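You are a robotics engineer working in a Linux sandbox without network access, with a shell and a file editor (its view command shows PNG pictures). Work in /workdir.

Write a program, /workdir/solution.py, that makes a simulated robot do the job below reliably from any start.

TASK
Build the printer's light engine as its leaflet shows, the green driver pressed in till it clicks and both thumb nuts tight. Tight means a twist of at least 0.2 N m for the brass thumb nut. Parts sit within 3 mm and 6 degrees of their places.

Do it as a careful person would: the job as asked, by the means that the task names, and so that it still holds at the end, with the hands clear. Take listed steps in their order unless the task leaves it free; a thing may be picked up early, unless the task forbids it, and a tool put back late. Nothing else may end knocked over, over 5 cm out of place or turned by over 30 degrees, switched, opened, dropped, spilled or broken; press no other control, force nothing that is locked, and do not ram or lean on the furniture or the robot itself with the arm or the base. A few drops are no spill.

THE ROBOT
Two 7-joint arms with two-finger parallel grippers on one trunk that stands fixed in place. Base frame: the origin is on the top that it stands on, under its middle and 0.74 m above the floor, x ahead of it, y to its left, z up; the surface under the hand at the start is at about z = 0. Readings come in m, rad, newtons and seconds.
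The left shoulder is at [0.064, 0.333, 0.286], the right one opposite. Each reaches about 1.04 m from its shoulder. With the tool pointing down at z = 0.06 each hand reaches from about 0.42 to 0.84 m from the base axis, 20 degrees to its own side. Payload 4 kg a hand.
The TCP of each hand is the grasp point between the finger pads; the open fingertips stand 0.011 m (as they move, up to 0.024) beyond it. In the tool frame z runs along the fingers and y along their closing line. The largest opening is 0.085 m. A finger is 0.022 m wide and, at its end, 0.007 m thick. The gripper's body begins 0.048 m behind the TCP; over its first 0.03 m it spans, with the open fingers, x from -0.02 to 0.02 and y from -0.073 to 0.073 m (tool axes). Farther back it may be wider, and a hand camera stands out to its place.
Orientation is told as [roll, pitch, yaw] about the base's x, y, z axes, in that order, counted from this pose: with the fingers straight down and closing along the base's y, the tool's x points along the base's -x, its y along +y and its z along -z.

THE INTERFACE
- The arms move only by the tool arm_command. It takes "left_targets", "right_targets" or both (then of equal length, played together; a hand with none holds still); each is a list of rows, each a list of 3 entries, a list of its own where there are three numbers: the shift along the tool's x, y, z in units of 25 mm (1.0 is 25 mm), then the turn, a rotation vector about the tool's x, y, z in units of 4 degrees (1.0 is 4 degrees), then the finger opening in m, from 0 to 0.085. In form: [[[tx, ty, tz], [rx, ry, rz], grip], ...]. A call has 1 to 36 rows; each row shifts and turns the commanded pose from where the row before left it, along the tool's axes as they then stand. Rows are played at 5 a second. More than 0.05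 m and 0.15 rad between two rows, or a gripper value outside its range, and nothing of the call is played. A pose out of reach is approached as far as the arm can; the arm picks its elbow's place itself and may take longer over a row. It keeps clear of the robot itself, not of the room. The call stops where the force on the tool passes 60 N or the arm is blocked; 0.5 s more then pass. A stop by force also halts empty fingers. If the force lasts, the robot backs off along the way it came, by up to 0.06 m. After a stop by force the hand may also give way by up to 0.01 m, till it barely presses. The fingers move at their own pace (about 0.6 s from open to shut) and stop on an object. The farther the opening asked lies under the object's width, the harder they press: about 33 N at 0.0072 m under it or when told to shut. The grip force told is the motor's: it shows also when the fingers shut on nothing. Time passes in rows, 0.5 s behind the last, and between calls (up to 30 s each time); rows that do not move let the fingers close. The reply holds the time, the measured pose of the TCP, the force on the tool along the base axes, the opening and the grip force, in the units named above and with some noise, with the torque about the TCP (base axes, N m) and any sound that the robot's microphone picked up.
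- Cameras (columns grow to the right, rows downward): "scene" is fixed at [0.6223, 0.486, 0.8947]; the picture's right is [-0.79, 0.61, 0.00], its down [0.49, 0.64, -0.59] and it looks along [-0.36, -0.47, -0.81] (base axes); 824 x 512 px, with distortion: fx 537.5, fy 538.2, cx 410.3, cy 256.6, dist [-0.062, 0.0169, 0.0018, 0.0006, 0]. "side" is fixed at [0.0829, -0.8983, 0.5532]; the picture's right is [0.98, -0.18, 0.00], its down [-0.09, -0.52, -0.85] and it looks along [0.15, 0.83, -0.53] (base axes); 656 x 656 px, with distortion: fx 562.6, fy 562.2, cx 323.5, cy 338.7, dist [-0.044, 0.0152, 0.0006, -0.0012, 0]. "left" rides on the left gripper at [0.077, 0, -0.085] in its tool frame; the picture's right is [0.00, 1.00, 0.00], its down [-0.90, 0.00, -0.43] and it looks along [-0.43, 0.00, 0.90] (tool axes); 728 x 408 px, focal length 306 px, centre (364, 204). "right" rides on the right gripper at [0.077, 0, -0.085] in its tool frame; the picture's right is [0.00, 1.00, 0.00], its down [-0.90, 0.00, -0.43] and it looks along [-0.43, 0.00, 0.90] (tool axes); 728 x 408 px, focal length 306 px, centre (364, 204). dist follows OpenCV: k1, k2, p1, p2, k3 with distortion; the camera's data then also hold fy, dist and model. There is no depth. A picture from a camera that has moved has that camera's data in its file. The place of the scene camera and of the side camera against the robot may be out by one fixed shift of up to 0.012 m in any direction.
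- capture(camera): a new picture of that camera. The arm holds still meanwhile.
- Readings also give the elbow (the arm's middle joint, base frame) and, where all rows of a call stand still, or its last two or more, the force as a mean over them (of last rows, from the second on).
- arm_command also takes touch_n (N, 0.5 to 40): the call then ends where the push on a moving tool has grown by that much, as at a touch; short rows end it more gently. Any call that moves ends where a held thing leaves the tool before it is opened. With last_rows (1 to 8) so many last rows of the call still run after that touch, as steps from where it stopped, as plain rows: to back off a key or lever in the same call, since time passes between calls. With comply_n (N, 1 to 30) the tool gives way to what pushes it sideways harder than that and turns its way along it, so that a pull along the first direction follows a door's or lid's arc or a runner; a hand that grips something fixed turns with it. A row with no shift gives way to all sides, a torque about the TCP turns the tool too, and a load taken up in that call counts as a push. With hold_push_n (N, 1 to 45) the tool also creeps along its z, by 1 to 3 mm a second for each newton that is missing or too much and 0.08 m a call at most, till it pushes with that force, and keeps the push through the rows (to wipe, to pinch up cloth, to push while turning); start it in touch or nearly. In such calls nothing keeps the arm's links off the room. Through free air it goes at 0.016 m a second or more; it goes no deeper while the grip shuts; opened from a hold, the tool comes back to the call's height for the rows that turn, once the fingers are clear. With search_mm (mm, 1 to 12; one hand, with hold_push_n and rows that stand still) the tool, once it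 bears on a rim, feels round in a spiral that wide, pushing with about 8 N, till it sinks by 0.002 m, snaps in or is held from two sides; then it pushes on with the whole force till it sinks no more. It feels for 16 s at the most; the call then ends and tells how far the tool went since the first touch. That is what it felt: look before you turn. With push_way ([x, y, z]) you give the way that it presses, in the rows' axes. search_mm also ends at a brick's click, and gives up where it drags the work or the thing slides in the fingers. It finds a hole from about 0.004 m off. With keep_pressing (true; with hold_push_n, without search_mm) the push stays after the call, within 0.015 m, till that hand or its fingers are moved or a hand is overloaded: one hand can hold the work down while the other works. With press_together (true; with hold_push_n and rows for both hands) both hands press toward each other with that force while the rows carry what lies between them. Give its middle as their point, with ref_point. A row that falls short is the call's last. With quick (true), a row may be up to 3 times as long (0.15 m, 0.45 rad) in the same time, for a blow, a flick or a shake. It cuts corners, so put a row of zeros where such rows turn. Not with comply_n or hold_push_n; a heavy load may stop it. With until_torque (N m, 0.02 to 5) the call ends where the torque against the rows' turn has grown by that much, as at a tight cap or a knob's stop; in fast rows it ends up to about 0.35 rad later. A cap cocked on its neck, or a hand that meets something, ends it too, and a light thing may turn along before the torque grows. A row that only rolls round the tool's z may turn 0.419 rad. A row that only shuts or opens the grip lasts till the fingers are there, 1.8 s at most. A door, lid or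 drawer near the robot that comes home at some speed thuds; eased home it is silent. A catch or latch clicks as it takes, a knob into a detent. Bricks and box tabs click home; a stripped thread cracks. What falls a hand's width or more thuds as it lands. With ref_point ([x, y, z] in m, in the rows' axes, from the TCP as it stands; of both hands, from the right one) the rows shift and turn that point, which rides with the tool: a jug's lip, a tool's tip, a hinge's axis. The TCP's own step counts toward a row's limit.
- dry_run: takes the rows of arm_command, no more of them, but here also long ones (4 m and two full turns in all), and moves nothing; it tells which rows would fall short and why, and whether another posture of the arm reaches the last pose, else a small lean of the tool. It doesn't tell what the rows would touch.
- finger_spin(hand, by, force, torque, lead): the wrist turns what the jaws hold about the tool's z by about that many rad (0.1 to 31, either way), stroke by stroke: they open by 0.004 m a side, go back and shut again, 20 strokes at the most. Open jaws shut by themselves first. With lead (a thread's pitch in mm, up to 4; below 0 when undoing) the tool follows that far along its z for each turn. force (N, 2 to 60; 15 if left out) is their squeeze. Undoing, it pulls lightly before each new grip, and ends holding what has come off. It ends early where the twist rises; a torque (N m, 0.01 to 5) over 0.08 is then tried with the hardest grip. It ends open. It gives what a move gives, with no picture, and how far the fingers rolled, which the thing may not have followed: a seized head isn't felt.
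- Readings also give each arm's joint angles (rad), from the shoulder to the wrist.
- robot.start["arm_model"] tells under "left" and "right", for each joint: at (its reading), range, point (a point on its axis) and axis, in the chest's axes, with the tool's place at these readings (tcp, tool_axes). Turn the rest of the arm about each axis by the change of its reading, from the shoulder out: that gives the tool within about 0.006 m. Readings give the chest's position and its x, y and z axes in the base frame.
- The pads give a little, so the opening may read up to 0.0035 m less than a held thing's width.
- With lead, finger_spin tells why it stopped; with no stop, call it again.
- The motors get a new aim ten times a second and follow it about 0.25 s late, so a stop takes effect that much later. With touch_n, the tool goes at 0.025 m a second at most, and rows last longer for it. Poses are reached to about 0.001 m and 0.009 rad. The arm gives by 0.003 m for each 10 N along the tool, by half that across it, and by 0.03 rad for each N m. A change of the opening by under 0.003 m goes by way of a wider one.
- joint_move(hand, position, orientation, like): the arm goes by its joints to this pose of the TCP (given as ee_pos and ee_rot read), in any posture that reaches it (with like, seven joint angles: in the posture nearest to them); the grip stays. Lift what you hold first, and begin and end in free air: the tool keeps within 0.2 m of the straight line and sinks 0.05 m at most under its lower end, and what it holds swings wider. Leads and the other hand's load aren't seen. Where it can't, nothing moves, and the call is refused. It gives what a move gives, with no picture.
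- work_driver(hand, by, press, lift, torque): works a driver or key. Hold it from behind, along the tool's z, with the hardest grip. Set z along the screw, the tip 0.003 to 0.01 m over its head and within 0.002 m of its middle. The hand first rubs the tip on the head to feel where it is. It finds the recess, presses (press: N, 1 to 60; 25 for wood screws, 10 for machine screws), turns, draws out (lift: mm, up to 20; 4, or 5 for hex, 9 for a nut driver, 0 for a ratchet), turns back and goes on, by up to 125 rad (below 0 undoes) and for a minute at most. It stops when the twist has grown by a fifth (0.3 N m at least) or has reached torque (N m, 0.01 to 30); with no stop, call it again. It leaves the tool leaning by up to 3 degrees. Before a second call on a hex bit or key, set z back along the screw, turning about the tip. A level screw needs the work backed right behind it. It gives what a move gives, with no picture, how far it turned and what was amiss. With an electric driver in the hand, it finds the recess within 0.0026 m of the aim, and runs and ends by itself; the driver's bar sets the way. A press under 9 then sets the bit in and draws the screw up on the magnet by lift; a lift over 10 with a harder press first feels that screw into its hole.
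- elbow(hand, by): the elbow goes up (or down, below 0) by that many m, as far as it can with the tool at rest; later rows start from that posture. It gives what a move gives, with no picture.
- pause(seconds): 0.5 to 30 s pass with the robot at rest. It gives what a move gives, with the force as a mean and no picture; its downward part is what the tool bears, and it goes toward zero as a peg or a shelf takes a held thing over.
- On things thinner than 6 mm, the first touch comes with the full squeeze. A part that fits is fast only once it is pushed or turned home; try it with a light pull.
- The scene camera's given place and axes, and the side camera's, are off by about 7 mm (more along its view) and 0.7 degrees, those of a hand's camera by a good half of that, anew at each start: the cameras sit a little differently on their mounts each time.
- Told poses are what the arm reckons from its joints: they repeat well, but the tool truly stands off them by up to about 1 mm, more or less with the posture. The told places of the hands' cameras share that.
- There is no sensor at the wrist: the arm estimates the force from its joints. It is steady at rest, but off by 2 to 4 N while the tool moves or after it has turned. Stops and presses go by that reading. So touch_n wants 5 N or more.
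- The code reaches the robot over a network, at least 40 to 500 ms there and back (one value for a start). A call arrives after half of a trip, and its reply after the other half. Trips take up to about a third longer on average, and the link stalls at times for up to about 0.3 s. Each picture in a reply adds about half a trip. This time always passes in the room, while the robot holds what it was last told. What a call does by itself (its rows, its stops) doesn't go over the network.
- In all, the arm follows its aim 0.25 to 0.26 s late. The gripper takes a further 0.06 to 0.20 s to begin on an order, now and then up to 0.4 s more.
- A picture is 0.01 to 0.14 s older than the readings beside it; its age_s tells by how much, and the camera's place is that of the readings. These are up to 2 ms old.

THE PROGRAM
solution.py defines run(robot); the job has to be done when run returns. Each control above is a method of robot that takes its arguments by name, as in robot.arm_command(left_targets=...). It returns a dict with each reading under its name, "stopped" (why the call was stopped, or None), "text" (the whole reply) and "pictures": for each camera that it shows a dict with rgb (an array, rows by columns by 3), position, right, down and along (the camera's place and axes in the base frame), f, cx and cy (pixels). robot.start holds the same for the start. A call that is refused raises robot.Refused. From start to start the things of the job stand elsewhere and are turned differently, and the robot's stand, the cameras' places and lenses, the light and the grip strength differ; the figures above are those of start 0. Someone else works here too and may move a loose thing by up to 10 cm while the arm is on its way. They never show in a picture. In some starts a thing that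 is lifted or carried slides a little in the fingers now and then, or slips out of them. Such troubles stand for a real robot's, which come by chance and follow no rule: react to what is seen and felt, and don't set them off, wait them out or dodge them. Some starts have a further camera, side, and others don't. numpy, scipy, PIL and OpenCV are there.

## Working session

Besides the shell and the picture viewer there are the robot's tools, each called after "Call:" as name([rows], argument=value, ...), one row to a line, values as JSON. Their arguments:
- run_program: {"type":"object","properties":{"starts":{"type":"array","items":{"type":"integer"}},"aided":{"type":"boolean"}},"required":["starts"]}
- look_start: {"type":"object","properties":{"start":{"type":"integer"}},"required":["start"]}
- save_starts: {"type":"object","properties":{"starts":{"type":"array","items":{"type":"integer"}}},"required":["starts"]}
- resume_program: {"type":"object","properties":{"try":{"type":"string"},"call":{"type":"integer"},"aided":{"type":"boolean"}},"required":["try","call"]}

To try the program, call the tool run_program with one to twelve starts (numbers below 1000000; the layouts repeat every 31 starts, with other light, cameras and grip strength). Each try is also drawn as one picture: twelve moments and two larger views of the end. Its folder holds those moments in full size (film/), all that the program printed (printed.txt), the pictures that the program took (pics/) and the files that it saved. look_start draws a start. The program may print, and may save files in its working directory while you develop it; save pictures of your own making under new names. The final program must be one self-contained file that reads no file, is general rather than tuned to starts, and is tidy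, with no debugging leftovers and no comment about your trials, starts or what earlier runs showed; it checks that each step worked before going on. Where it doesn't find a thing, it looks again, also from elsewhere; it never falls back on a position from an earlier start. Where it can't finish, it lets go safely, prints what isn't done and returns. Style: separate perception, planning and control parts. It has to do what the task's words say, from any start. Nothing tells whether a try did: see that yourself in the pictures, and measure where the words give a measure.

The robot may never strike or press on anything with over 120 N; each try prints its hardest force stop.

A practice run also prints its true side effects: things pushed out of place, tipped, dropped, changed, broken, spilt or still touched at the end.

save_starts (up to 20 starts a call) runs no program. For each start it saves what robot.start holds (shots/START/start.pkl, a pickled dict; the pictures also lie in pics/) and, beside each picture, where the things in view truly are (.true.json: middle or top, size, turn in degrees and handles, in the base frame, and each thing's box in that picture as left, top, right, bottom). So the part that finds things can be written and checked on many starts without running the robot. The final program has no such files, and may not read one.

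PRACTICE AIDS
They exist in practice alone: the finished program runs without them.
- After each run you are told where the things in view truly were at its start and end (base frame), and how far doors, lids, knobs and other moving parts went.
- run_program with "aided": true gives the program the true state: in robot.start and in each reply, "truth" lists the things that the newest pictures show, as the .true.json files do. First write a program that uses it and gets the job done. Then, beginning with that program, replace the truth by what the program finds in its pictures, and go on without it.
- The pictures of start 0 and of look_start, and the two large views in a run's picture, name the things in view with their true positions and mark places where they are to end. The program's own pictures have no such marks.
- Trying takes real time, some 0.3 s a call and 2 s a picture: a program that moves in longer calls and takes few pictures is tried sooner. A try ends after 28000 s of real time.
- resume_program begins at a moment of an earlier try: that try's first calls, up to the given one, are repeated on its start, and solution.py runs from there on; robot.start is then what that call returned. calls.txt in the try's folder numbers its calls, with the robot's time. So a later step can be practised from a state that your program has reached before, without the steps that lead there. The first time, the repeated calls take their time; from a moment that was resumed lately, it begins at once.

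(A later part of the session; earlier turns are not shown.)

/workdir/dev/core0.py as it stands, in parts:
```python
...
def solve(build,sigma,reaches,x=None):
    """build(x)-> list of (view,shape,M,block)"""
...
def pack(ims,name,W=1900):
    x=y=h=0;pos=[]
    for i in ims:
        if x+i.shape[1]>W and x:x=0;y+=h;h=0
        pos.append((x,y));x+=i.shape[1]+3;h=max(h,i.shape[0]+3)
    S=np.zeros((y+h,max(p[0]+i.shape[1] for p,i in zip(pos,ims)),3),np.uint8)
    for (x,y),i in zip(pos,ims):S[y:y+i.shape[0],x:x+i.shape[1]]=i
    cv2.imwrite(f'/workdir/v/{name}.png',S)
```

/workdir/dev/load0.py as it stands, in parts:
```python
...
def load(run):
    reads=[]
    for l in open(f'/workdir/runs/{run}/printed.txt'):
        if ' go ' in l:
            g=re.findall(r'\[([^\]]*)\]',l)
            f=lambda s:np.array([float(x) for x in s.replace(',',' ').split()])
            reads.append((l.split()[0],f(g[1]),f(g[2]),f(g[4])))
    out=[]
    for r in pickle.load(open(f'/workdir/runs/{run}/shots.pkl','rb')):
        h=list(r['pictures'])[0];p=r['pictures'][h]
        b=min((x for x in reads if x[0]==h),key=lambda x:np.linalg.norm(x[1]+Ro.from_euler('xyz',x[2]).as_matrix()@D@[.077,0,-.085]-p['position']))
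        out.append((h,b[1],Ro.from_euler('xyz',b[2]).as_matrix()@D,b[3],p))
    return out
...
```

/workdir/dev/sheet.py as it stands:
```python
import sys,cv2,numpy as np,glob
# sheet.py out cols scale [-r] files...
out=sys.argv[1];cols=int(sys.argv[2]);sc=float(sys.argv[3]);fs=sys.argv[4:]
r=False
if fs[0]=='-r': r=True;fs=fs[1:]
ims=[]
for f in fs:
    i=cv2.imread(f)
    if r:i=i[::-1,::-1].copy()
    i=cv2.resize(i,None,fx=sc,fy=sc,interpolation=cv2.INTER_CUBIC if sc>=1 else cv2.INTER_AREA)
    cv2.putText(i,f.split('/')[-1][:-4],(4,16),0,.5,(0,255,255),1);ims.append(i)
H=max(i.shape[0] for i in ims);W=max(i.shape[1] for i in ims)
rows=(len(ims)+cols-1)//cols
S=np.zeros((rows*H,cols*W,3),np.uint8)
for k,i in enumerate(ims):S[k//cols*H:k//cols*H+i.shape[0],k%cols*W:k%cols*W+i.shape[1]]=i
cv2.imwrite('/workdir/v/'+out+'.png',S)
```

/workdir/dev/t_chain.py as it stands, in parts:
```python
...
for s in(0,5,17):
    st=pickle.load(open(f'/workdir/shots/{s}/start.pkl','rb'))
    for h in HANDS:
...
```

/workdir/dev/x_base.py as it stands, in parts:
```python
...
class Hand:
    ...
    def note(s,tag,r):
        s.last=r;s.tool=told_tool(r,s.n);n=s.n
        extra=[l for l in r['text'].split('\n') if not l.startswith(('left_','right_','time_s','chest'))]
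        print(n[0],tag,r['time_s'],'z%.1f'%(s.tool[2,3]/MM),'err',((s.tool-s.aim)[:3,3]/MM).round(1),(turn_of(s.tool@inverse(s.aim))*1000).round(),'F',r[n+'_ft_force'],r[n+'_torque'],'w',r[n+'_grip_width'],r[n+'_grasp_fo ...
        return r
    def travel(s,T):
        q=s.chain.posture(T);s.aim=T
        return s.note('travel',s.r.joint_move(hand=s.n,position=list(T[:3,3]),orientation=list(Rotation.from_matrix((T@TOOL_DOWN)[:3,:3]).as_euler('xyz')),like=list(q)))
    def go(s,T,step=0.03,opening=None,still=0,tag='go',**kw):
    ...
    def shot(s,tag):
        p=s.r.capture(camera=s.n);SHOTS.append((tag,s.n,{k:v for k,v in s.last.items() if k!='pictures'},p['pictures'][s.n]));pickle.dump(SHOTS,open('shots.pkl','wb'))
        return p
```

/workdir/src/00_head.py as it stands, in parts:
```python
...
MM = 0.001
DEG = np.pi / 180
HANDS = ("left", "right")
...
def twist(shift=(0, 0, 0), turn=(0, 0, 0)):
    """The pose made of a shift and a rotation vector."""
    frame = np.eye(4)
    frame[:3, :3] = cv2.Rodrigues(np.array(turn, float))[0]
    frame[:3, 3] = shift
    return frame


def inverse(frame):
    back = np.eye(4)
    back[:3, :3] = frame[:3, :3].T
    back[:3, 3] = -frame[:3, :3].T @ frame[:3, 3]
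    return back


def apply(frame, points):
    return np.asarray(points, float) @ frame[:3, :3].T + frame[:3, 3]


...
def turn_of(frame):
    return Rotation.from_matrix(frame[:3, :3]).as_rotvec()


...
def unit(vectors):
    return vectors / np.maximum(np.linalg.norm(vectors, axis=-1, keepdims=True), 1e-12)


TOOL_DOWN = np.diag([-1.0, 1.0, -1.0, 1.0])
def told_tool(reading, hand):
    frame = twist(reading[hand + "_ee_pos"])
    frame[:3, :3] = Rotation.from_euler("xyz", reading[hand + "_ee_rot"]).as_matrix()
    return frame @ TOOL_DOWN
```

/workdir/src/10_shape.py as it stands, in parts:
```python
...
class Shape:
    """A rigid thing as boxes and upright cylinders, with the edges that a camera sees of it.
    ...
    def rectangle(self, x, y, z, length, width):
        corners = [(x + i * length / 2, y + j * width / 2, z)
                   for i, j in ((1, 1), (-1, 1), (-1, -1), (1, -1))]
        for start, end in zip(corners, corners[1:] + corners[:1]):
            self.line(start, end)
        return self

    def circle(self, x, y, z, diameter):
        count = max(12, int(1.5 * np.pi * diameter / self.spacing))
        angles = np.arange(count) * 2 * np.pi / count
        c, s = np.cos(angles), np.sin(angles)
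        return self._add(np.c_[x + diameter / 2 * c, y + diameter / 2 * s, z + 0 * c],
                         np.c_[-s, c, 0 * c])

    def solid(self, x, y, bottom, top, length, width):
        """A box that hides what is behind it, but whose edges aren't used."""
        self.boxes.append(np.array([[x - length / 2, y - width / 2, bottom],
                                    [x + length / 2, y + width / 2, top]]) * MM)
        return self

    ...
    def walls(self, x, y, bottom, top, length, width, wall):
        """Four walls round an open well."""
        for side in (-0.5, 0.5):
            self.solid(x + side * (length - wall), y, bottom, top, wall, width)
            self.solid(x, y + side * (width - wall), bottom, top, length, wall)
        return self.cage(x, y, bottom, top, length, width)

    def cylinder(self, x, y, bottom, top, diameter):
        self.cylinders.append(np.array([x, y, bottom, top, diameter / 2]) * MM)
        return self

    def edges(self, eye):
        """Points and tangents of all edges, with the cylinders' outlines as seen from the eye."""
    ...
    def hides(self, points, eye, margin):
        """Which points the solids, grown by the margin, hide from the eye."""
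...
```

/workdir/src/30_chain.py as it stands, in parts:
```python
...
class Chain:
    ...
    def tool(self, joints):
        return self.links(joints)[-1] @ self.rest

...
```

```bash
cd /workdir && sed 's/\["left joints allow[^"]*"//' runs/007_start0/printed.txt | cut -c1-190; python3 dev/sheet.py a 4 0.66 $(ls runs/007_start0/pics/*_left.png | tail -n +2)
```

```text
--- bar
l travel 7.8 z145.7 err [-0.1  0.   0.1] [ 0.  0. -0.] F [0.8, 3.4, 2.1] [-0.28, -0.31, -0.03] w 0.0852 0.1 None []
l go 11.4 z65.6 err [-0.2  0.2  0. ] [-2.  3. -0.] F [1.9, 2.1, 2.5] [0.03, -0.18, -0.07] w 0.0483 0.2 None ]
l go 15.9 z45.6 err [ 1.1  0.4 20. ] [-4.  2. -0.] F [-0.5, 3.0, 0.4] [-0.18, -0.64, 0.11] w 0.0483 0.0 None ['left hand out of reach, approached as far as the arm can: row 3 (row 3: joint 4
l grip 17.4 z45.7 err [ 1.1  0.5 20.1] [-1.  2. -0.] F [0.7, 3.6, 1.1] [-0.25, -0.46, 0.12] w 0.0243 0.0 None ]
l go 19.9 z165.8 err [ 1.8  1.3 20.2] [ 0.  0. -0.] F [2.3, 1.1, -0.4] [-0.06, -0.29, -0.13] w 0.0243 0.0 None ]
l travel 27.1 z145.1 err [ 0.3 -0.2 -0.5] [-0. -3.  2.] F [2.0, 2.4, 1.3] [-0.17, -0.01, 0.08] w 0.0243 0.1 None []
l go 29.5 z82.0 err [-0.4  0.1 -0.6] [ 2. -2.  2.] F [-0.3, 1.5, -0.7] [0.0, -0.43, 0.13] w 0.0243 0.1 None ]
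l insert 32.7 z57.7 err [-0.5 -0.2  2.1] [-0. -2.  2.] F [-0.5, 1.3, 6.0] [-0.01, 0.07, -0.04] w 0.0243 0.7 None ]
l grip 34.9 z57.6 err [-0.6 -0.   2. ] [ 2. -2.  2.] F [0.0, -0.4, 0.6] [0.09, -0.01, -0.05] w 0.0384 0.1 None ]
l go 36.4 z85.6 err [-0.5 -0.1  0. ] [-0. -2.  2.] F [-0.8, -0.6, 1.8] [-0.07, -0.09, -0.25] w 0.0384 0.0 None ]
l go 38.4 z145.6 err [-0.1 -0.   0. ] [-0. -2.  2.] F [-0.5, 0.1, 1.8] [-0.2, -0.03, -0.2] w 0.0384 0.0 None ]
--- holder
l travel 40.7 z144.9 err [-0.3  0.  -0.3] [-1. -4. -3.] F [0.6, -1.4, 1.1] [0.2, 0.08, -0.13] w 0.0384 0.0 None []
l go 42.3 z64.9 err [-0.5  0.6 -0.3] [ 2. -2. -4.] F [0.1, 0.2, 0.4] [-0.03, -0.07, -0.02] w 0.0525 0.0 None ]
l go 44.5 z24.8 err [-0.3  0.4 -0.4] [ 3. -3. -4.] F [1.3, 0.3, 2.0] [-0.15, 0.12, 0.05] w 0.0525 0.1 None ]
l grip 46.5 z25.2 err [-0.3  0.4  0. ] [ 1. -3. -4.] F [-0.1, -0.7, 2.9] [0.08, -0.06, 0.04] w 0.036 31.9 None ]
l go 49.0 z145.9 err [0.4 0.1 0.7] [ 1. -3. -4.] F [-1.7, -1.6, 1.5] [0.28, -0.16, -0.16] w 0.036 32.0 None ]
l travel 51.3 z145.0 err [-0.6 -0.7 -0.2] [ 3. -0.  2.] F [-0.2, -1.1, 0.6] [0.1, 0.09, -0.1] w 0.036 32.6 None []
l go 53.8 z82.1 err [-0.1 -0.  -0.1] [3. 2. 2.] F [-0.1, 1.0, 0.3] [-0.17, 0.11, -0.02] w 0.036 31.7 None ]
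l insert 56.0 z80.1 err [ 0.4 -0.4 16.9] [1. 2. 2.] F [-0.1, 1.5, -1.8] [-0.31, -0.05, -0.02] w 0.036 32.1 stopped in row 4 (left hand): the force on the tool changed by as much as was asked
l grip 57.8 z80.2 err [-0.2  0.3  0.1] [0. 0. 0.] F [0.2, 0.6, -0.1] [-0.11, -0.01, -0.02] w 0.042 0.1 None ]
l go 59.3 z110.1 err [-0.8  1.1  0. ] [0. 0. 0.] F [0.2, 0.3, -1.6] [-0.12, 0.07, -0.27] w 0.042 0.0 None ]
l go 61.2 z170.9 err [-0.8  0.4  0.8] [-0. -2. -0.] F [-0.1, -1.1, 1.2] [-0.03, -0.12, -0.24] w 0.042 0.1 None ]
--- lens
l travel 63.1 z155.2 err [-0.2  0.1 -0.7] [ 0.  5. -2.] F [-1.2, -0.8, 0.4] [0.0, -0.37, -0.08] w 0.042 0.0 None []
l go 64.8 z75.6 err [ 0.3  0.2 -0.3] [-2.  0. -2.] F [0.6, 0.5, -1.9] [-0.12, -0.04, -0.03] w 0.0441 0.1 None ]
l go 67.2 z35.4 err [-0.1  0.2 -0.5] [-2.  0. -2.] F [-0.4, 0.8, -0.9] [-0.09, -0.02, -0.02] w 0.0441 0.0 None ]
l grip 69.1 z35.7 err [ 0.   0.3 -0.2] [-2.  0. -2.] F [-0.1, 1.2, -1.0] [-0.16, 0.01, -0.05] w 0.0276 32.5 None ]
l go 71.9 z156.3 err [0.2 0.6 0.4] [-2.  0. -2.] F [-0.5, 1.1, -2.1] [-0.4, -0.16, -0.11] w 0.0276 32.6 None ]
l travel 73.9 z156.1 err [-0.2 -0.1  0.2] [-2.  0. -3.] F [-0.7, -2.1, -0.3] [0.4, 0.01, -0.15] w 0.0276 32.4 None []
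l go 76.3 z103.9 err [ 4.3 -0.5 12. ] [-7. -2. -1.] F [2.4, 2.7, 22.0] [0.13, 0.15, 0.03] w 0.0279 33.0 None ]
l insert 78.8 z94.4 err [ 5.4 -1.9 20.5] [-9. -2.  1.] F [0.2, 0.4, -0.2] [-0.03, 0.07, 0.01] w 0.0276 31.6 stopped in row 5 (left hand): the force on the tool changed by as much as was aske
l grip 80.5 z95.0 err [-0.1 -0.2  0.6] [-0. -0. -2.] F [0.6, 0.6, -0.2] [-0.03, 0.11, -0.03] w 0.0345 0.0 None ]
l go 82.1 z124.7 err [-0.4  0.3  0.3] [-0. -1.  0.] F [0.4, 0.4, 1.1] [0.04, -0.06, -0.29] w 0.0345 0.1 None ]
l go 84.1 z185.8 err [-0.3  0.   1.4] [-1. -1. -1.] F [0.7, -0.4, 0.2] [0.21, 0.12, -0.31] w 0.0345 0.2 None ]
--- fan
l travel 90.7 z185.8 err [ 0.3  0.3 -0.3] [-3.  2.  5.] F [1.0, -1.9, -2.5] [0.21, 0.2, -0.18] w 0.0345 0.0 None []
l go 92.3 z105.5 err [ 0.  -0.3 -0.6] [-3.  3. -3.] F [0.7, -1.6, -0.8] [0.15, 0.42, -0.05] w 0.0411 0.0 None ]
l go 94.5 z65.2 err [ 0.   0.1 -0.9] [-3.  3. -3.] F [-0.2, -0.8, -0.5] [0.06, 0.21, -0.17] w 0.0411 0.1 None ]
l grip 96.5 z65.8 err [ 0.3  0.2 -0.3] [-5.  3. -3.] F [-1.0, -1.0, -0.9] [0.14, 0.1, -0.2] w 0.0252 32.5 None ]
l go 99.0 z185.9 err [-0.5  0.2 -0.2] [-5.  3. -3.] F [0.6, 0.6, -0.2] [-0.11, 0.53, -0.39] w 0.0252 32.1 None ]
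l travel 105.4 z186.1 err [-0.4  0.5  0. ] [ 0.  2. -3.] F [0.8, 0.5, 0.7] [0.1, 0.18, -0.18] w 0.0252 32.4 None []
l go 108.4 z86.7 err [-0.5  0.1 -0.4] [ 0.  2. -5.] F [-0.7, 0.6, 0.3] [0.03, -0.11, -0.13] w 0.0252 32.4 None ]
l insert 110.7 z85.3 err [ 0.5 -0.3 17.2] [ 2. -0. -3.] F [-0.3, -0.7, -0.3] [0.16, -0.01, -0.04] w 0.0249 32.3 stopped in row 5 (left hand): the force on the tool changed by as much as was 
l grip 112.7 z85.2 err [ 0.1  0.5 -0.1] [0. 0. 5.] F [-1.6, -1.4, -1.6] [0.2, -0.09, -0.09] w 0.0309 0.0 None ]
l go 114.2 z116.1 err [-0.5  0.2  0.8] [-2.  0.  5.] F [-1.3, 0.0, -2.3] [0.01, -0.09, -0.12] w 0.0309 0.0 None ]
l go 116.1 z175.5 err [-0.8  0.2  0.2] [-2.  0.  5.] F [-0.2, -0.4, 0.3] [0.04, -0.11, -0.02] w 0.0309 0.0 None ]
--- driver
l travel 120.6 z164.3 err [-0.1  0.1  0.5] [-4. -3. -0.] F [-1.3, -1.3, -1.1] [0.18, -0.15, 0.01] w 0.0309 0.0 None []
l go 122.5 z83.8 err [ 0.   0.4 -0. ] [-3. -1. -0.] F [0.6, 1.0, 0.2] [-0.11, 0.2, 0.12] w 0.0621 0.0 None ]
l go 124.7 z43.3 err [-0.1  0.  -0.5] [-3. -1. -0.] F [0.1, 0.0, -1.7] [0.02, 0.14, 0.11] w 0.0621 0.1 None ]
l grip 126.5 z43.7 err [ 0.   0.  -0.1] [-3. -1. -0.] F [1.2, 0.1, -1.9] [0.0, 0.3, 0.11] w 0.0459 32.2 None ]
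l go 129.2 z163.9 err [-0.4 -0.3  0.1] [-3. -1. -0.] F [-2.1, 0.5, -0.6] [-0.18, -0.18, -0.13] w 0.0459 31.7 None ]
l travel 132.9 z163.9 err [-0.6 -0.3  0.1] [-3.  0. -2.] F [0.4, -2.3, -2.2] [0.17, 0.54, 0.08] w 0.0459 32.0 None []
l go 136.0 z65.9 err [-0.1  0.3  0.1] [-2.  0. -2.] F [1.2, -1.1, -3.8] [-0.04, 0.56, 0.01] w 0.0459 31.7 None ]
l insert 138.9 z59.9 err [ 0.4 -1.1 14.1] [ 5. -3.  3.] F [3.1, -0.6, 1.8] [0.03, 0.22, 0.02] w 0.0465 33.3 stopped in row 7 (left hand): the force on the tool changed by as much as was aske
l grip 140.6 z59.9 err [-0.7  0.7  0. ] [-5.  6.  0.] F [0.0, -0.4, -0.5] [0.21, 0.06, -0.01] w 0.0519 0.2 None ]
l go 142.3 z90.4 err [-0.3  1.   0.5] [-5.  6. -1.] F [-0.9, 1.2, 3.3] [-0.19, -0.04, -0.1] w 0.0519 0.0 None ]
l go 144.1 z150.3 err [-0.4  1.7  0.4] [-7.  7.  0.] F [-1.5, -0.9, 1.7] [0.19, -0.23, -0.05] w 0.0519 0.2 None ]
```

View /workdir/v/a.png

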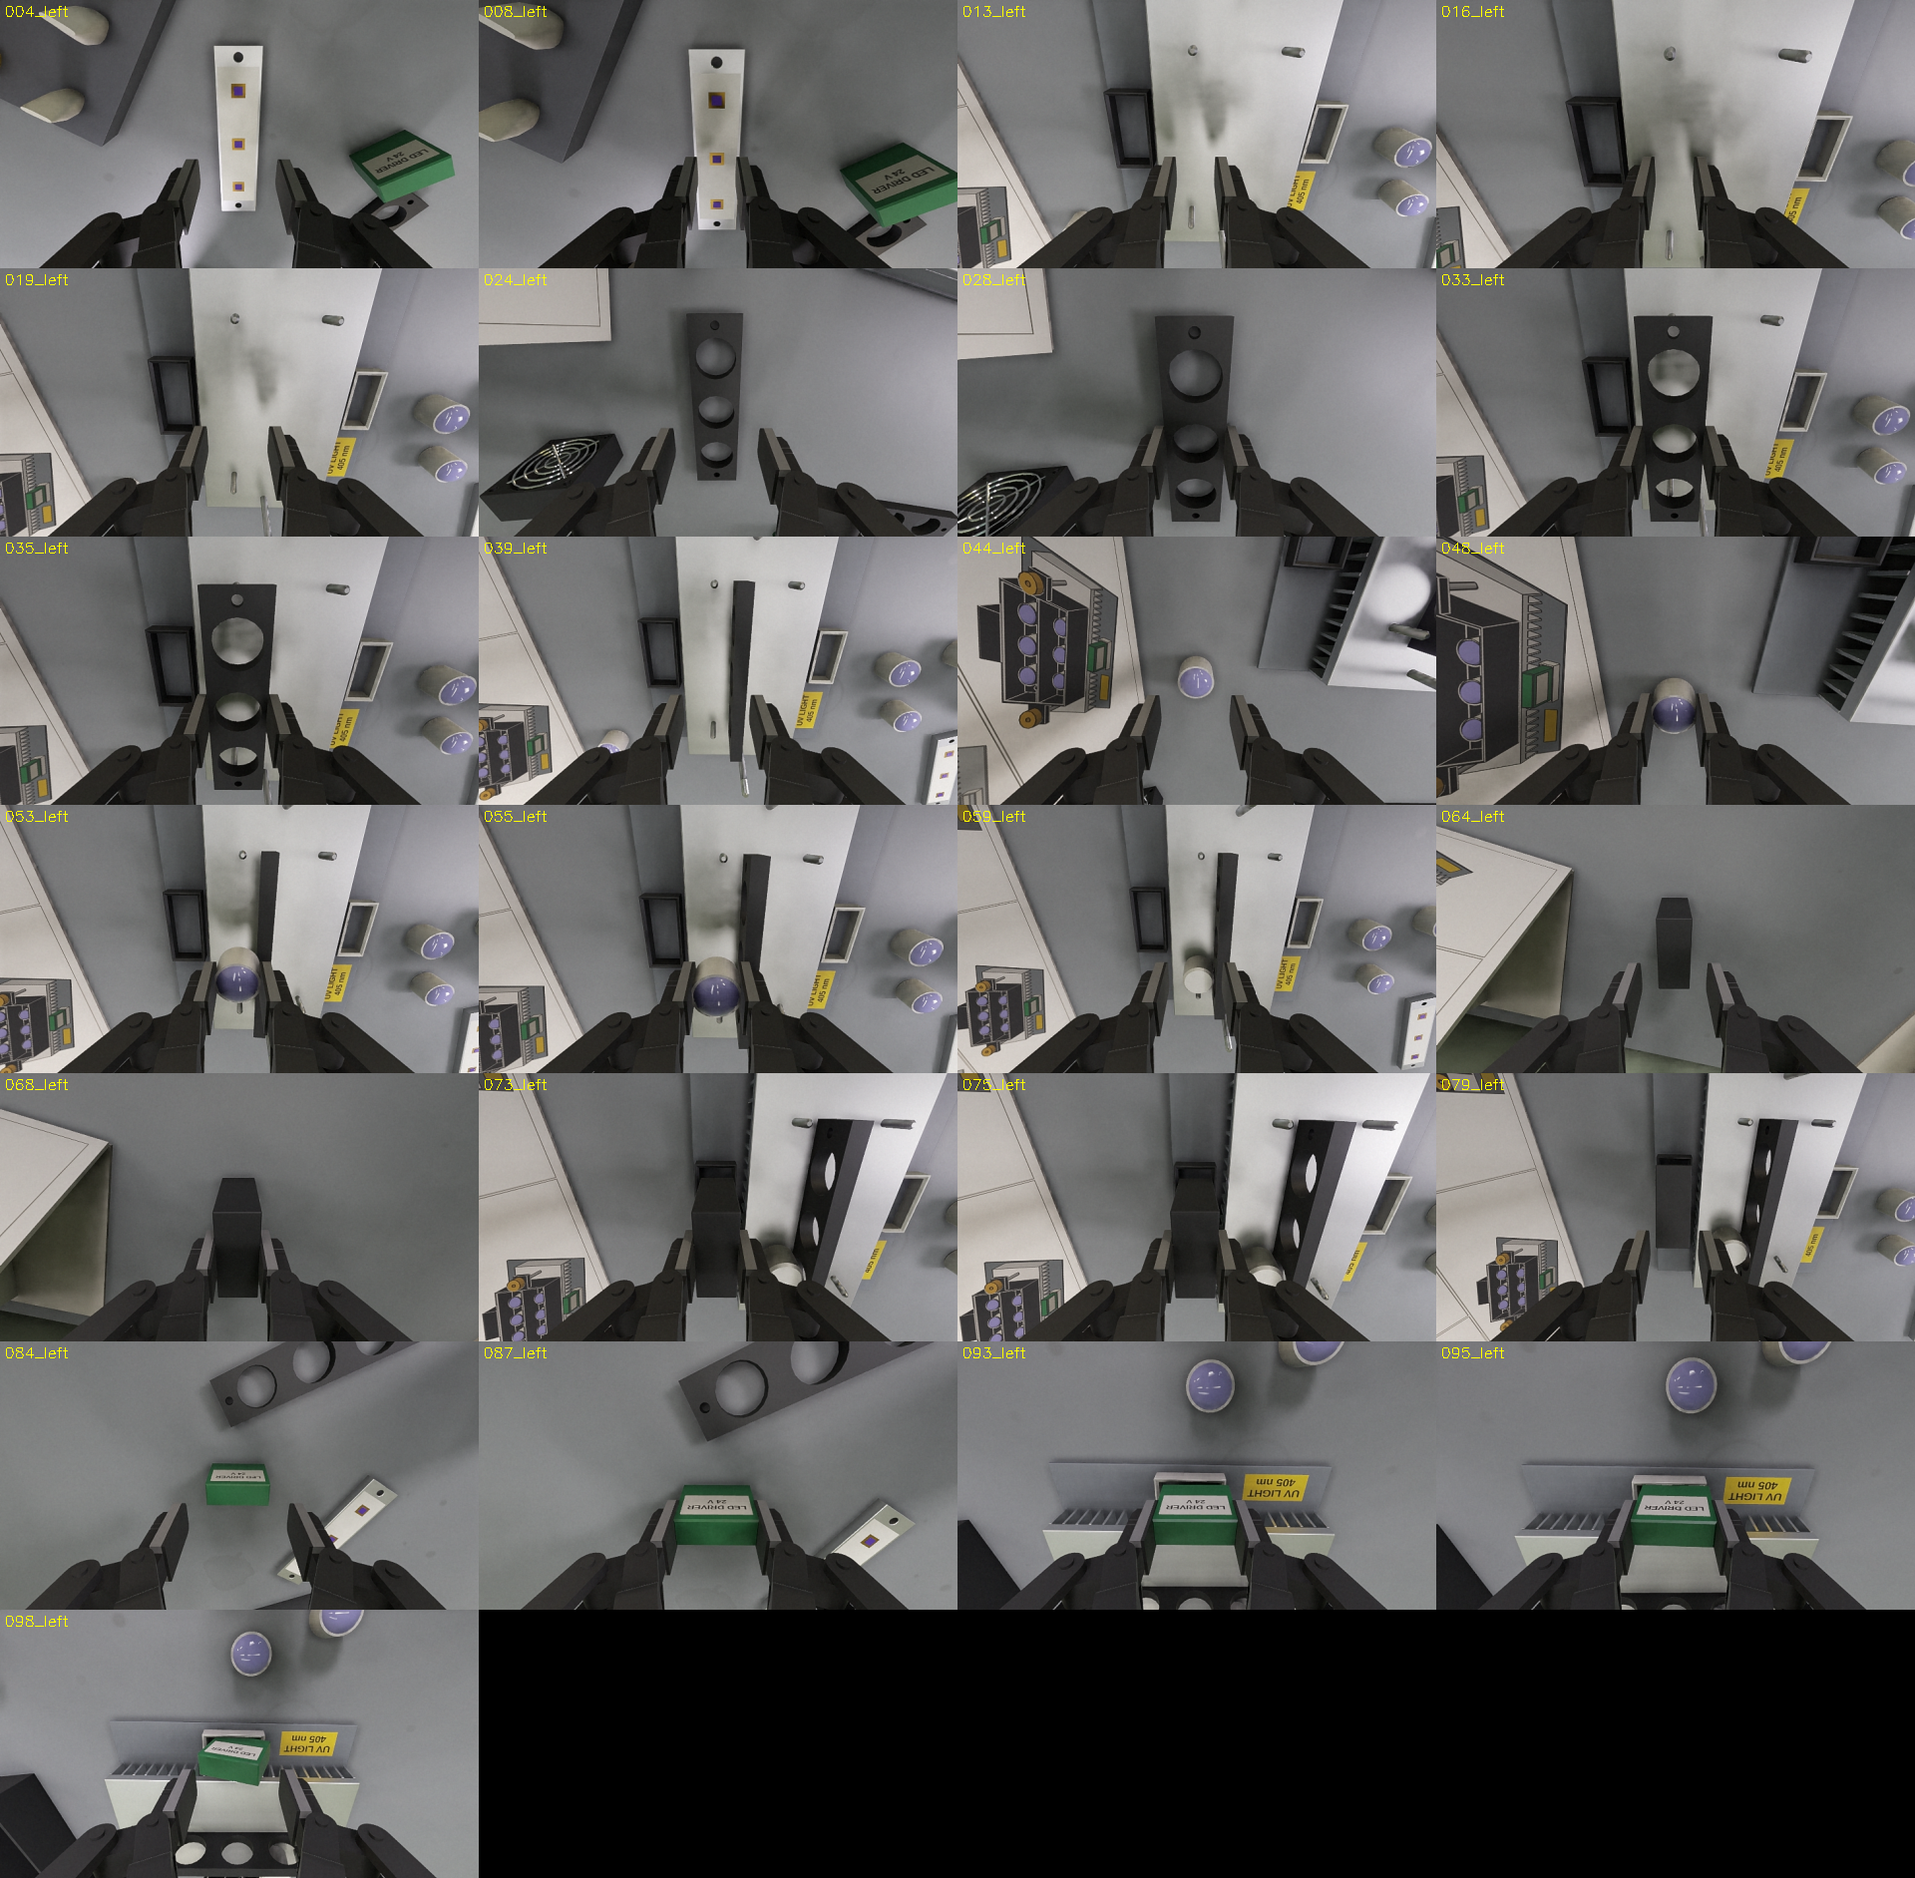

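```bash
cd /workdir && cat > src/15_things.py <<'EOF'

def fingertip(width):
    """How far the fingertips stand beyond the TCP at this opening."""
    return np.sqrt(0.0575 ** 2 - (width / 2 - 0.0057) ** 2) - 0.033


def finger_shape(width):
    shape, tip, half = Shape(), fingertip(width) / MM, width / 2 / MM
    for side in (-1, 1):
        shape.solid(0, side * (half + 3.7), tip - 37.5, tip, 22, 7.4)
        shape.solid(0, side * (half + 11), tip - 45, tip - 3, 15, 9)
        shape.solid(0, side * (half + 9), tip - 70, tip - 36, 30, 18)
        shape.solid(0, side * (half + 28), tip - 70, tip - 42, 30, 30)
    return shape.solid(0, 0, -80, -36, 40, 146)


def sink_shape():
    shape = Shape()
    shape.solid(0, 0, 0, 6, 220, 194).rectangle(0, 0, 6, 220.1, 194)
    shape.solid(0, 0, 0, 34, 215.1, 109.7).rectangle(0, 0, 34, 215.1, 109.7)
    for side in (-1, 1):
        shape.cylinder(side * 64, 28, 34, 53, 5).cylinder(side * 64, -28, 34, 53, 5)
        shape.cylinder(side * 94, 0, 34, 88, 6)
    shape.walls(0, -78, 6, 18, 52.8, 24.8, 1.5).rectangle(0, -78, 16.7, 46.6, 18.6)
    shape.walls(0, 79.4, 6, 16.8, 67.9, 32.6, 1.5).rectangle(0, 79.4, 15.5, 62, 26.4)
    return shape.rectangle(-68, -78, 6.2, 50.2, 24.1)


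def bar_shape():
    shape = Shape(2).box(0, 0, 0, 8.3, 142, 31.8).rectangle(0, 0, 8.5, 116.7, 28.2)
    for x in (-42, 0, 42):
        shape.rectangle(x, 0, 9.2, 10.2, 10.2)
    return shape.circle(-64, 0, 8.3, 6).circle(64, 0, 8.3, 6)


def holder_shape():
    shape = Shape(2).box(0, 0, 0, 10, 142, 36)
    for x in (-42, 0, 42):
        shape.circle(x, 0, 10, 28.65)
    return shape.circle(-64, 0, 10, 5.6).circle(64, 0, 10, 5.6)


def lens_shape():
    shape = Shape(1.5).cylinder(0, 0, 0, 22, 28)
    return shape.circle(0, 0, 0, 28).circle(0, 0, 22, 28).circle(0, 0, 22, 25.1)


def hood_shape():
    shape = Shape(3).walls(0, 0, 0, 45, 152, 104, 3).solid(0, 0, 0, 45, 150, 3)
    shape.rectangle(0, 0, 45, 146, 98).rectangle(0, 0, 0, 146, 98)
    for side in (-1, 1):
        for z in (0, 45):
            shape.line((-70, side * 1.5, z), (70, side * 1.5, z))
        shape.box(side * 92, 0, 37, 42, 32, 30).circle(side * 94, 0, 42, 7.5)
    return shape


def nut_shape():
    shape = Shape(1.5).cylinder(0, 0, 0, 11.5, 26.4)
    return shape.circle(0, 0, 0, 26.4).circle(0, 0, 11.5, 26.4).circle(0, 0, 11.5, 6.1)


SHAPES = dict(sink=sink_shape(), bar=bar_shape(), holder=holder_shape(), lens=lens_shape(), hood=hood_shape(), nut=nut_shape(),
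              fan=Shape(2).box(0, 0, 0, 60, 60, 25), driver=Shape(2).box(0, 0, 0, 41, 46, 18))
EOF
cat > src/20_fit.py <<'EOF'

# =============================================================================
# PERCEPTION
# =============================================================================

MOUNT = twist((0.077, 0, -0.085), (0, -25.47 * DEG, 0)) @ pose(yaw=90 * DEG)


class Camera:
    """A hand camera. Its error is how it truly sits against the nominal mount."""

    def __init__(self, start, hand):
        self.hand = hand
        self.error = np.eye(4)
        self.offset = start["pictures"][hand]["position"] - (told_tool(start, hand) @ MOUNT)[:3, 3]


class View:
    """One picture of a hand camera."""

    def __init__(self, camera, picture, width):
        self.camera = camera
        self.rgb = picture["rgb"]
        self.image = cv2.GaussianBlur(self.rgb.astype(np.float32), (0, 0), 0.6)
        self.size = np.array(self.rgb.shape[1::-1])
        self.focal = picture["f"]
        self.centre = np.array([picture["cx"], picture["cy"]]) - 0.5
        axes = np.transpose([picture["right"], picture["down"], picture["along"]])
        self.told = twist(picture["position"] - camera.offset, turn_of(axes))
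        self.tool = self.told @ inverse(MOUNT)
        self.fingers = finger_shape(width)

    @property
    def pose(self):
        return self.told @ self.camera.error

    def pixels(self, points):
        """Where points, given in the camera's axes, lie in the picture."""
        return points[..., :2] / np.maximum(points[..., 2:], MM) * self.focal + self.centre

    def sample(self, pixels):
        pixels = pixels.astype(np.float32)
        return cv2.remap(self.image, pixels[..., 0], pixels[..., 1], cv2.INTER_LINEAR,
                         borderMode=cv2.BORDER_REPLICATE)


class Trace:
    """The edges of one thing as one view should show them, and the picture's edges near them."""

    def __init__(self, view, shape, place, hiders, reach):
        seen = inverse(view.pose) @ place
        eye = inverse(seen)[:3, 3]
        points, tangents = shape.edges(eye)
        free = ~shape.hides(points, eye, -0.15 * MM)
        pixels = view.pixels(apply(seen, points))
        shown = free & (pixels > 4).all(axis=1) & (pixels < view.size - 5).all(axis=1)
        shown &= apply(seen, points)[:, 2] > 0.02
        for other, where in [(view.fingers, view.tool)] + hiders:
            into = inverse(where) @ place
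            shown[shown] = ~other.hides(apply(into, points[shown]), apply(into, eye), 1.2 * MM)
        self.share = shown.sum() / max(free.sum(), 1)
        self.points, self.pixels = points[shown], pixels[shown]
        ahead = view.pixels(apply(seen, self.points + tangents[shown] * shape.spacing * MM))
        along = unit(ahead - self.pixels)
        self.length = np.minimum(np.linalg.norm(ahead - self.pixels, axis=1) / 3, 1)
        self.across = along[:, ::-1] * (-1, 1)
        self.offset, self.strength = self._nearest_edges(view, along, reach)
        placed = apply(seen, self.points)
        slope = np.c_[self.across, -(self.across * placed[:, :2]).sum(axis=1) / placed[:, 2]]
        slope = slope * view.focal / placed[:, 2:] @ view.pose[:3, :3].T
        self.gradient = (slope[:, :, None] * np.c_[self.points, np.ones(len(slope))][:, None]).reshape(-1, 12)

    def _nearest_edges(self, view, along, reach):
        if not len(along):
            return np.zeros(0), np.zeros(0)
        steps = np.arange(-reach - 1, reach + 1.01, 0.5)
        line = self.pixels[:, None] + steps[:, None] * self.across[:, None]
        profile = sum(view.sample(line + k * along[:, None]) for k in (-1, 0, 1)) / 3
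        contrast, steps = np.sqrt(((profile[:, 2:] - profile[:, :-2]) ** 2).mean(axis=2)), steps[2:-2]
        before, here, after = contrast[:, :-2], contrast[:, 1:-1], contrast[:, 2:]
        merit = (here >= before) * (here > after) * here / (here + 8) * np.exp(-(steps / reach) ** 2)
        best = np.arange(len(merit)), merit.argmax(axis=1)
        found = merit[best] > 0
        fine = 0.25 * (before - after)[best] / np.minimum((before - 2 * here + after)[best], -1e-6)
        return np.where(found, steps[best[1]] + fine, 0), found * np.clip((here[best] - 1.5) / 6, 0, 1)

    def support(self):
        """The length of edge that the picture confirms."""
        return (self.length * self.strength * np.exp(-(self.offset / 1.0) ** 2)).sum()


def align(sights_at, spread, reaches):
    """Finds the parameters at which the things' edges lie on the pictures' edges.

    sights_at(parameters) lists (view, shape, place, hiders). Each parameter is expected to be
    zero, give or take its spread. The reaches tell how many pixels to search in each round.
    """
    spread = np.array(spread, float)
    scaled = np.zeros(len(spread))
    for reach in reaches:
        sights = sights_at(scaled * spread)
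        traces = [Trace(*sight, reach) for sight in sights]
        nudged = [sights_at((scaled + 1e-5 * step) * spread) for step in np.eye(len(spread))]
        slopes = np.vstack([
            trace.gradient @ np.array([(other[i][2] - sight[2])[:3].ravel() for other in nudged]).T
            for i, (trace, sight) in enumerate(zip(traces, sights))]) * 1e5
        offsets = np.concatenate([trace.offset for trace in traces])
        trust = np.concatenate([4 * trace.length * trace.strength for trace in traces])
        change = np.zeros(len(spread))
        for _ in range(5):
            weights = trust / (1 + ((offsets - slopes @ change) / (0.25 * reach)) ** 2) ** 2
            change = np.linalg.solve(slopes.T @ (slopes * weights[:, None]) + np.eye(len(spread)),
                                     slopes.T @ (weights * offsets) - scaled)
        scaled += change
    return scaled * spread


def agreement(sights):
    """Which share of the edges that should show does show."""
    traces = [Trace(*sight, 2) for sight in sights]
    return sum(trace.support() for trace in traces) / (sum(trace.length.sum() for trace in traces) + 2)
EOF
cat > dev/lib.py <<'EOF'
import glob,pickle,time,sys,os,json
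for _f in sorted(glob.glob('/workdir/src/*.py')):exec(compile(open(_f).read(),_f,'exec'))
np.set_printoptions(precision=3,suppress=True,linewidth=200)
def start_of(s):return pickle.load(open(f'/workdir/shots/{s}/start.pkl','rb'))
def draw(sights,sc=2,crop=False,label=''):
    v=sights[0][0]
    im=cv2.resize((255*(v.rgb[...,::-1]/255.)**.65).astype(np.uint8),None,fx=sc,fy=sc,interpolation=cv2.INTER_CUBIC);al=[]
    for k,s in enumerate(sights):
        t=Trace(*s,2);uv=(t.pixels+.5)*sc-.5
        if k==0 or crop!='first':al.append(uv)
        for p,ok in zip(uv,t.strength*np.exp(-t.offset**2)>.4):cv2.circle(im,tuple(np.round(p*16).astype(int)),10,(0,200,0) if ok else (0,0,255),-1,cv2.LINE_AA,4)
    al=np.vstack(al)
    if crop and len(al):
        lo=np.maximum(al.min(0)-25,0).astype(int);hi=(al.max(0)+25).astype(int);im=im[lo[1]:hi[1],lo[0]:hi[0]].copy()
    cv2.putText(im,label,(3,14),0,.5,(0,255,255),1)
    return im
def pack(ims,name,W=1900):
    x=y=h=0;pos=[]
    for i in ims:
        if x+i.shape[1]>W and x:x=0;y+=h;h=0
        pos.append((x,y));x+=i.shape[1]+3;h=max(h,i.shape[0]+3)
    S=np.zeros((y+h,max(p[0]+i.shape[1] for p,i in zip(pos,ims)),3),np.uint8)
    for (x,y),i in zip(pos,ims):S[y:y+i.shape[0],x:x+i.shape[1]]=i
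    cv2.imwrite(f'/workdir/v/{name}.png',S)
def six(T):return np.r_[T[:3,3]/MM,turn_of(T)/DEG].round(2)
def xshots(run,s=0):
    st=start_of(s);cams={h:Camera(st,h) for h in HANDS}
    return cams,{t:View(cams[h],p,r[h+'_grip_width']) for t,h,r,p in pickle.load(open(f'/workdir/runs/{run}/shots.pkl','rb'))}
EL=twist(np.array([1.34,1.53,1.23])*MM,np.array([6.3,-.8,-.63])*MM)
EOF
cat > dev/a1.py <<'EOF'
from lib import *
cams,V=xshots('007_start0');cams['left'].error=EL;print(cams['left'].offset*1000)
S=pose(.3115,-.0401,0,-93*DEG);S0=S
for t in('bar hover','bar in','bar left','holder hover','holder in','holder left','lens hover','lens in','lens left','fan hover','driver hover','driver in'):
    v=V[t];f=lambda x:[(v,SHAPES['sink'],S@pose(*x),[])]
    x=align(f,[.005,.005,.0005,.02],[12,8,5,3,2,1.5]);a=agreement(f(x));S=S@pose(*x);print(t,six(inverse(S0)@S),a)
def G(w,tip,yaw=0,x=0): return pose(x,0,tip+fingertip(w),yaw*DEG)@TOOL_DOWN
ims=[]
for n,g in(('holder',G(.036,.002)),('lens',G(.028,.012)),('fan',G(.025,.042)),('driver',G(.046,.022,90))):
  for t in(' gripped',' hover',' in'):
    v=V[n+t];f=lambda x:[(v,SHAPES[n],v.tool@inverse(g)@twist(x[:3],x[3:]),[])]
    x=align(f,[.003]*3+[.02]*3,[12,8,5,3,2,1.5]);print(n+t,x[:3]/MM,x[3:]/DEG,agreement(f(x)))
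    if t==' hover':ims.append(draw(f(x),3,True))
pack(ims,'a')
EOF
cd dev && time python3 a1.py
```

```text
[ 0.1  1.1 -0.3]
bar hover [ 1.66  2.05  0.32  0.    0.   -0.72] 0.6422533211807864
bar in [ 2.66  2.24  0.51  0.    0.   -0.92] 0.5762460167574323
bar left [ 4.14  1.88  0.41  0.    0.   -0.75] 0.692794482168639
holder hover [ 5.07  1.8   0.42  0.    0.   -0.69] 0.6992639229408202
holder in [ 5.09  1.83  0.16  0.    0.   -0.71] 0.6857087546635049
holder left [ 5.    1.85  0.15  0.    0.   -0.74] 0.7549153193259445
lens hover [ 5.29  1.58 -0.14  0.    0.   -0.77] 0.7484074228486549
lens in [ 5.15  1.93 -0.11  0.    0.   -0.73] 0.7396001141915325
lens left [ 5.13  1.86 -0.23  0.    0.   -0.79] 0.758986257447761
fan hover [ 5.25  1.68  0.01  0.    0.   -0.94] 0.516133270498532
driver hover [ 5.57  2.4   0.32  0.    0.   -0.85] 0.6475126316356993
driver in [ 5.5   2.41  0.42  0.    0.   -0.92] 0.6348894368956305
holder gripped [-0.655  0.183  0.6  ] [0.075 0.126 0.099] 0.7984072334372257
holder hover [-0.613  0.193  0.501] [0.111 0.052 0.09 ] 0.7617190734898261
holder in [-0.62   0.191  0.519] [0.092 0.122 0.068] 0.7563441036222205
lens gripped [0.113 0.157 1.021] [-0.042 -0.877  0.   ] 0.8105610197677233
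lens hover [0.358 0.748 1.623] [ 2.349 -1.387 -0.001] 0.8495876955880991
lens in [-0.91   0.197 -0.921] [0.881 0.275 0.   ] 0.19085665743570832
fan gripped [ 0.592  0.383 -0.803] [ 0.292 -0.229  0.123] 0.9123992720408827
fan hover [0.256 0.225 0.141] [ 0.019 -0.261  0.017] 0.7790547483115626
fan in [0.929 0.152 0.093] [-0.055 -1.117 -0.031] 0.7624469570952057
driver gripped [ 0.241  1.812 -0.631] [1.048 0.605 0.074] 0.8793811004836428
driver hover [ 0.809 -3.689  3.394] [-1.814  0.594  0.089] 0.773051209362774
driver in [ 0.336 -3.296  8.082] [ 5.446  2.194 -0.158] 0.6549531865819387
real	0m1.006s
user	0m1.004s
sys	0m0.181s
```

View /workdir/v/a.png

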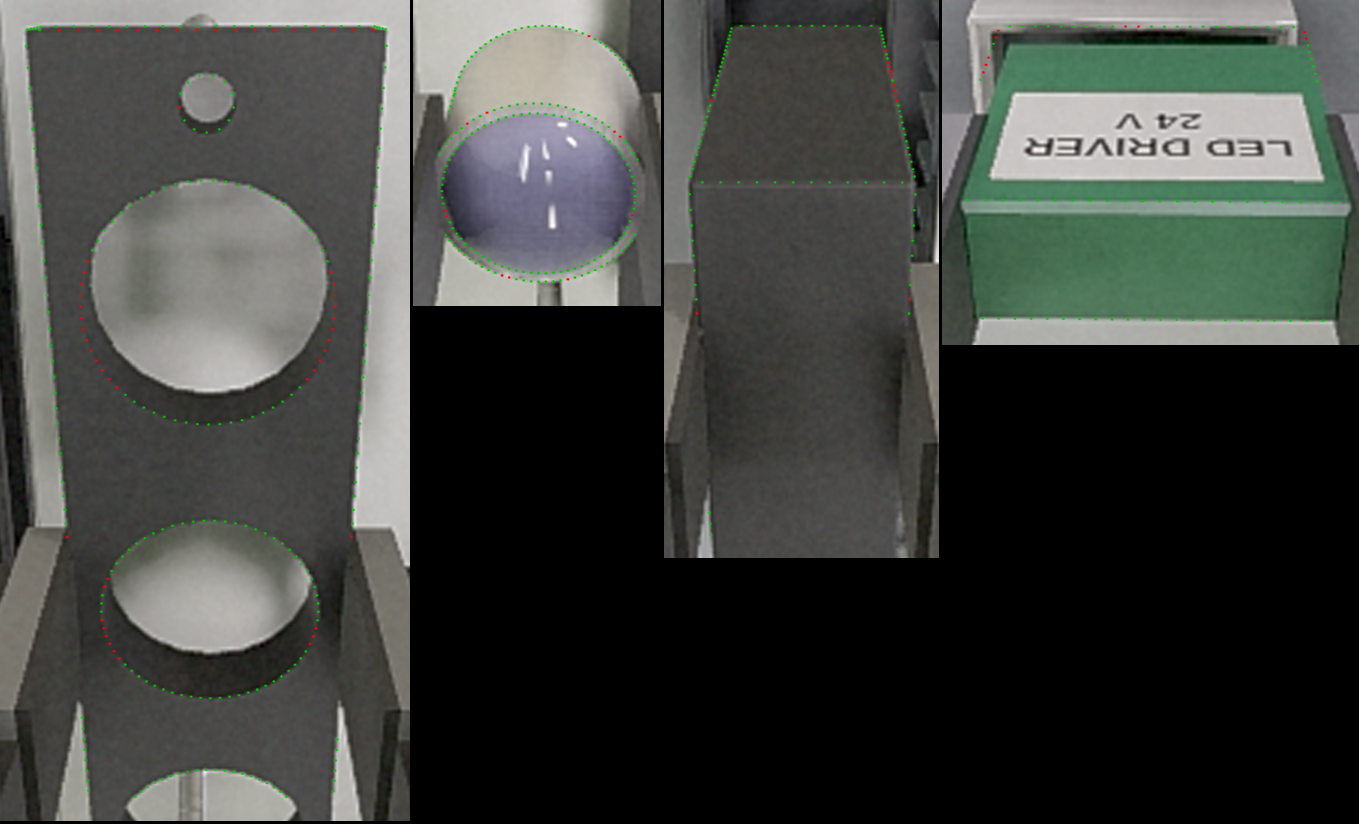

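```bash
cd /workdir/dev && cat > a2.py <<'EOF'
from lib import *
for t,h,r,p in pickle.load(open(f'/workdir/runs/007_start0/shots.pkl','rb')):
    hs=[x for x in r.get('truth',[]) if x['name']=='heat sink']
    print(t,(p['position']-(told_tool(r,h)@MOUNT)[:3,3])*1000,hs and (hs[0]['centre'],hs[0]['yaw']))
for s in range(6):
    st=start_of(s);print([Camera(st,h).offset*1000 for h in HANDS],st['pictures']['left']['position'])
EOF
python3 a2.py; ls ../runs/007_start0/film; head -20 ../runs/007_start0/calls.txt | cut -c1-200
```

```text
bar pre [ 0.122  0.802 -0.191] ([0.312, -0.04, 0.044], -93.0)
bar gripped [-0.035  1.094  0.054] ([0.312, -0.04, 0.044], -93.0)
bar hover [0.388 1.462 0.354] ([0.313, -0.046, 0.044], -94.0)
bar in [ 0.579  1.692 -0.1  ] ([0.313, -0.046, 0.044], -94.0)
bar left [ 0.279  1.392 -0.2  ] ([0.313, -0.046, 0.044], -94.0)
holder pre [-0.071  1.239 -0.146] ([0.313, -0.046, 0.044], -94.0)
holder gripped [ 0.444  1.288 -0.1  ] ([0.313, -0.046, 0.044], -94.0)
holder hover [ 0.053  1.464 -0.068] ([0.313, -0.046, 0.044], -94.0)
holder in [-0.056  1.594 -0.323] ([0.313, -0.046, 0.044], -94.0)
holder left [ 0.344  1.194 -0.023] ([0.313, -0.046, 0.044], -94.0)
lens pre [0.338 1.33  0.046] ([0.313, -0.046, 0.044], -94.0)
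lens gripped [ 0.138  1.43  -0.254] ([0.313, -0.046, 0.044], -94.0)
lens hover [-0.022  1.183 -0.137] ([0.313, -0.046, 0.044], -94.0)
lens in [0.117 1.221 0.111] ([0.313, -0.046, 0.044], -94.0)
lens left [ 0.501  0.916 -0.089] ([0.313, -0.046, 0.044], -94.0)
fan pre [ 0.334  1.497 -0.107] ([0.313, -0.046, 0.044], -94.0)
fan gripped [ 0.286  0.835 -0.007] ([0.313, -0.046, 0.044], -94.0)
fan hover [0.578 1.381 0.2  ] ([0.313, -0.046, 0.044], -94.0)
fan in [-0.196  1.15  -0.246] ([0.313, -0.046, 0.044], -94.0)
fan left [ 0.21   0.901 -0.3  ] ([0.313, -0.046, 0.044], -94.0)
driver pre [ 0.356  1.344 -0.154] ([0.313, -0.046, 0.044], -94.0)
driver gripped [ 0.456  1.244 -0.154] ([0.313, -0.046, 0.044], -94.0)
driver hover [0.379 0.974 0.1  ] ([0.313, -0.046, 0.044], -94.0)
driver in [0.283 1.441 0.132] ([0.313, -0.046, 0.044], -94.0)
driver left [ 0.449  1.164 -0.431] ([0.313, -0.046, 0.044], -94.0)
[array([ 0.1,  1.1, -0.3]), array([0.6  , 0.993, 0.   ])] [ 0.297 -0.037  0.436]
[array([ 0.57 ,  1.24 , -0.045]), array([ 0.6,  1.3, -0. ])] [0.374 0.304 0.411]
[array([-0.7  , -0.939, -0.1  ]), array([-0.7  , -0.746,  0.4  ])] [0.419 0.219 0.343]
[array([-0.5  , -0.576,  0.   ]), array([-0.8  , -0.577, -0.   ])] [0.358 0.147 0.337]
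[array([-0.315, -0.9  , -0.123]), array([-0.23 , -0.8  ,  0.054])] [ 0.382 -0.017  0.445]
[array([-0.6,  0.6, -0.2]), array([-0.5,  0.3,  0.1])] [ 0.464 -0.042  0.389]
00_0s.png
01_16s.png
02_33s.png
03_45s.png
04_56s.png
05_69s.png
06_76s.png
07_91s.png
08_105s.png
09_121s.png
10_136s.png
11_144s.png
1 7.8 s joint_move
2 11.4 s arm_command
3 11.7 s capture
4 15.9 s arm_command
5 17.4 s arm_command
6 17.7 s capture
7 19.9 s arm_command
8 27.1 s joint_move
9 29.5 s arm_command
10 29.9 s capture
11 32.7 s arm_command
12 33.0 s capture
13 34.9 s arm_command
14 36.4 s arm_command
15 36.8 s capture
16 38.4 s arm_command
17 40.7 s joint_move
18 42.3 s arm_command
19 42.7 s capture
20 44.5 s arm_command
```

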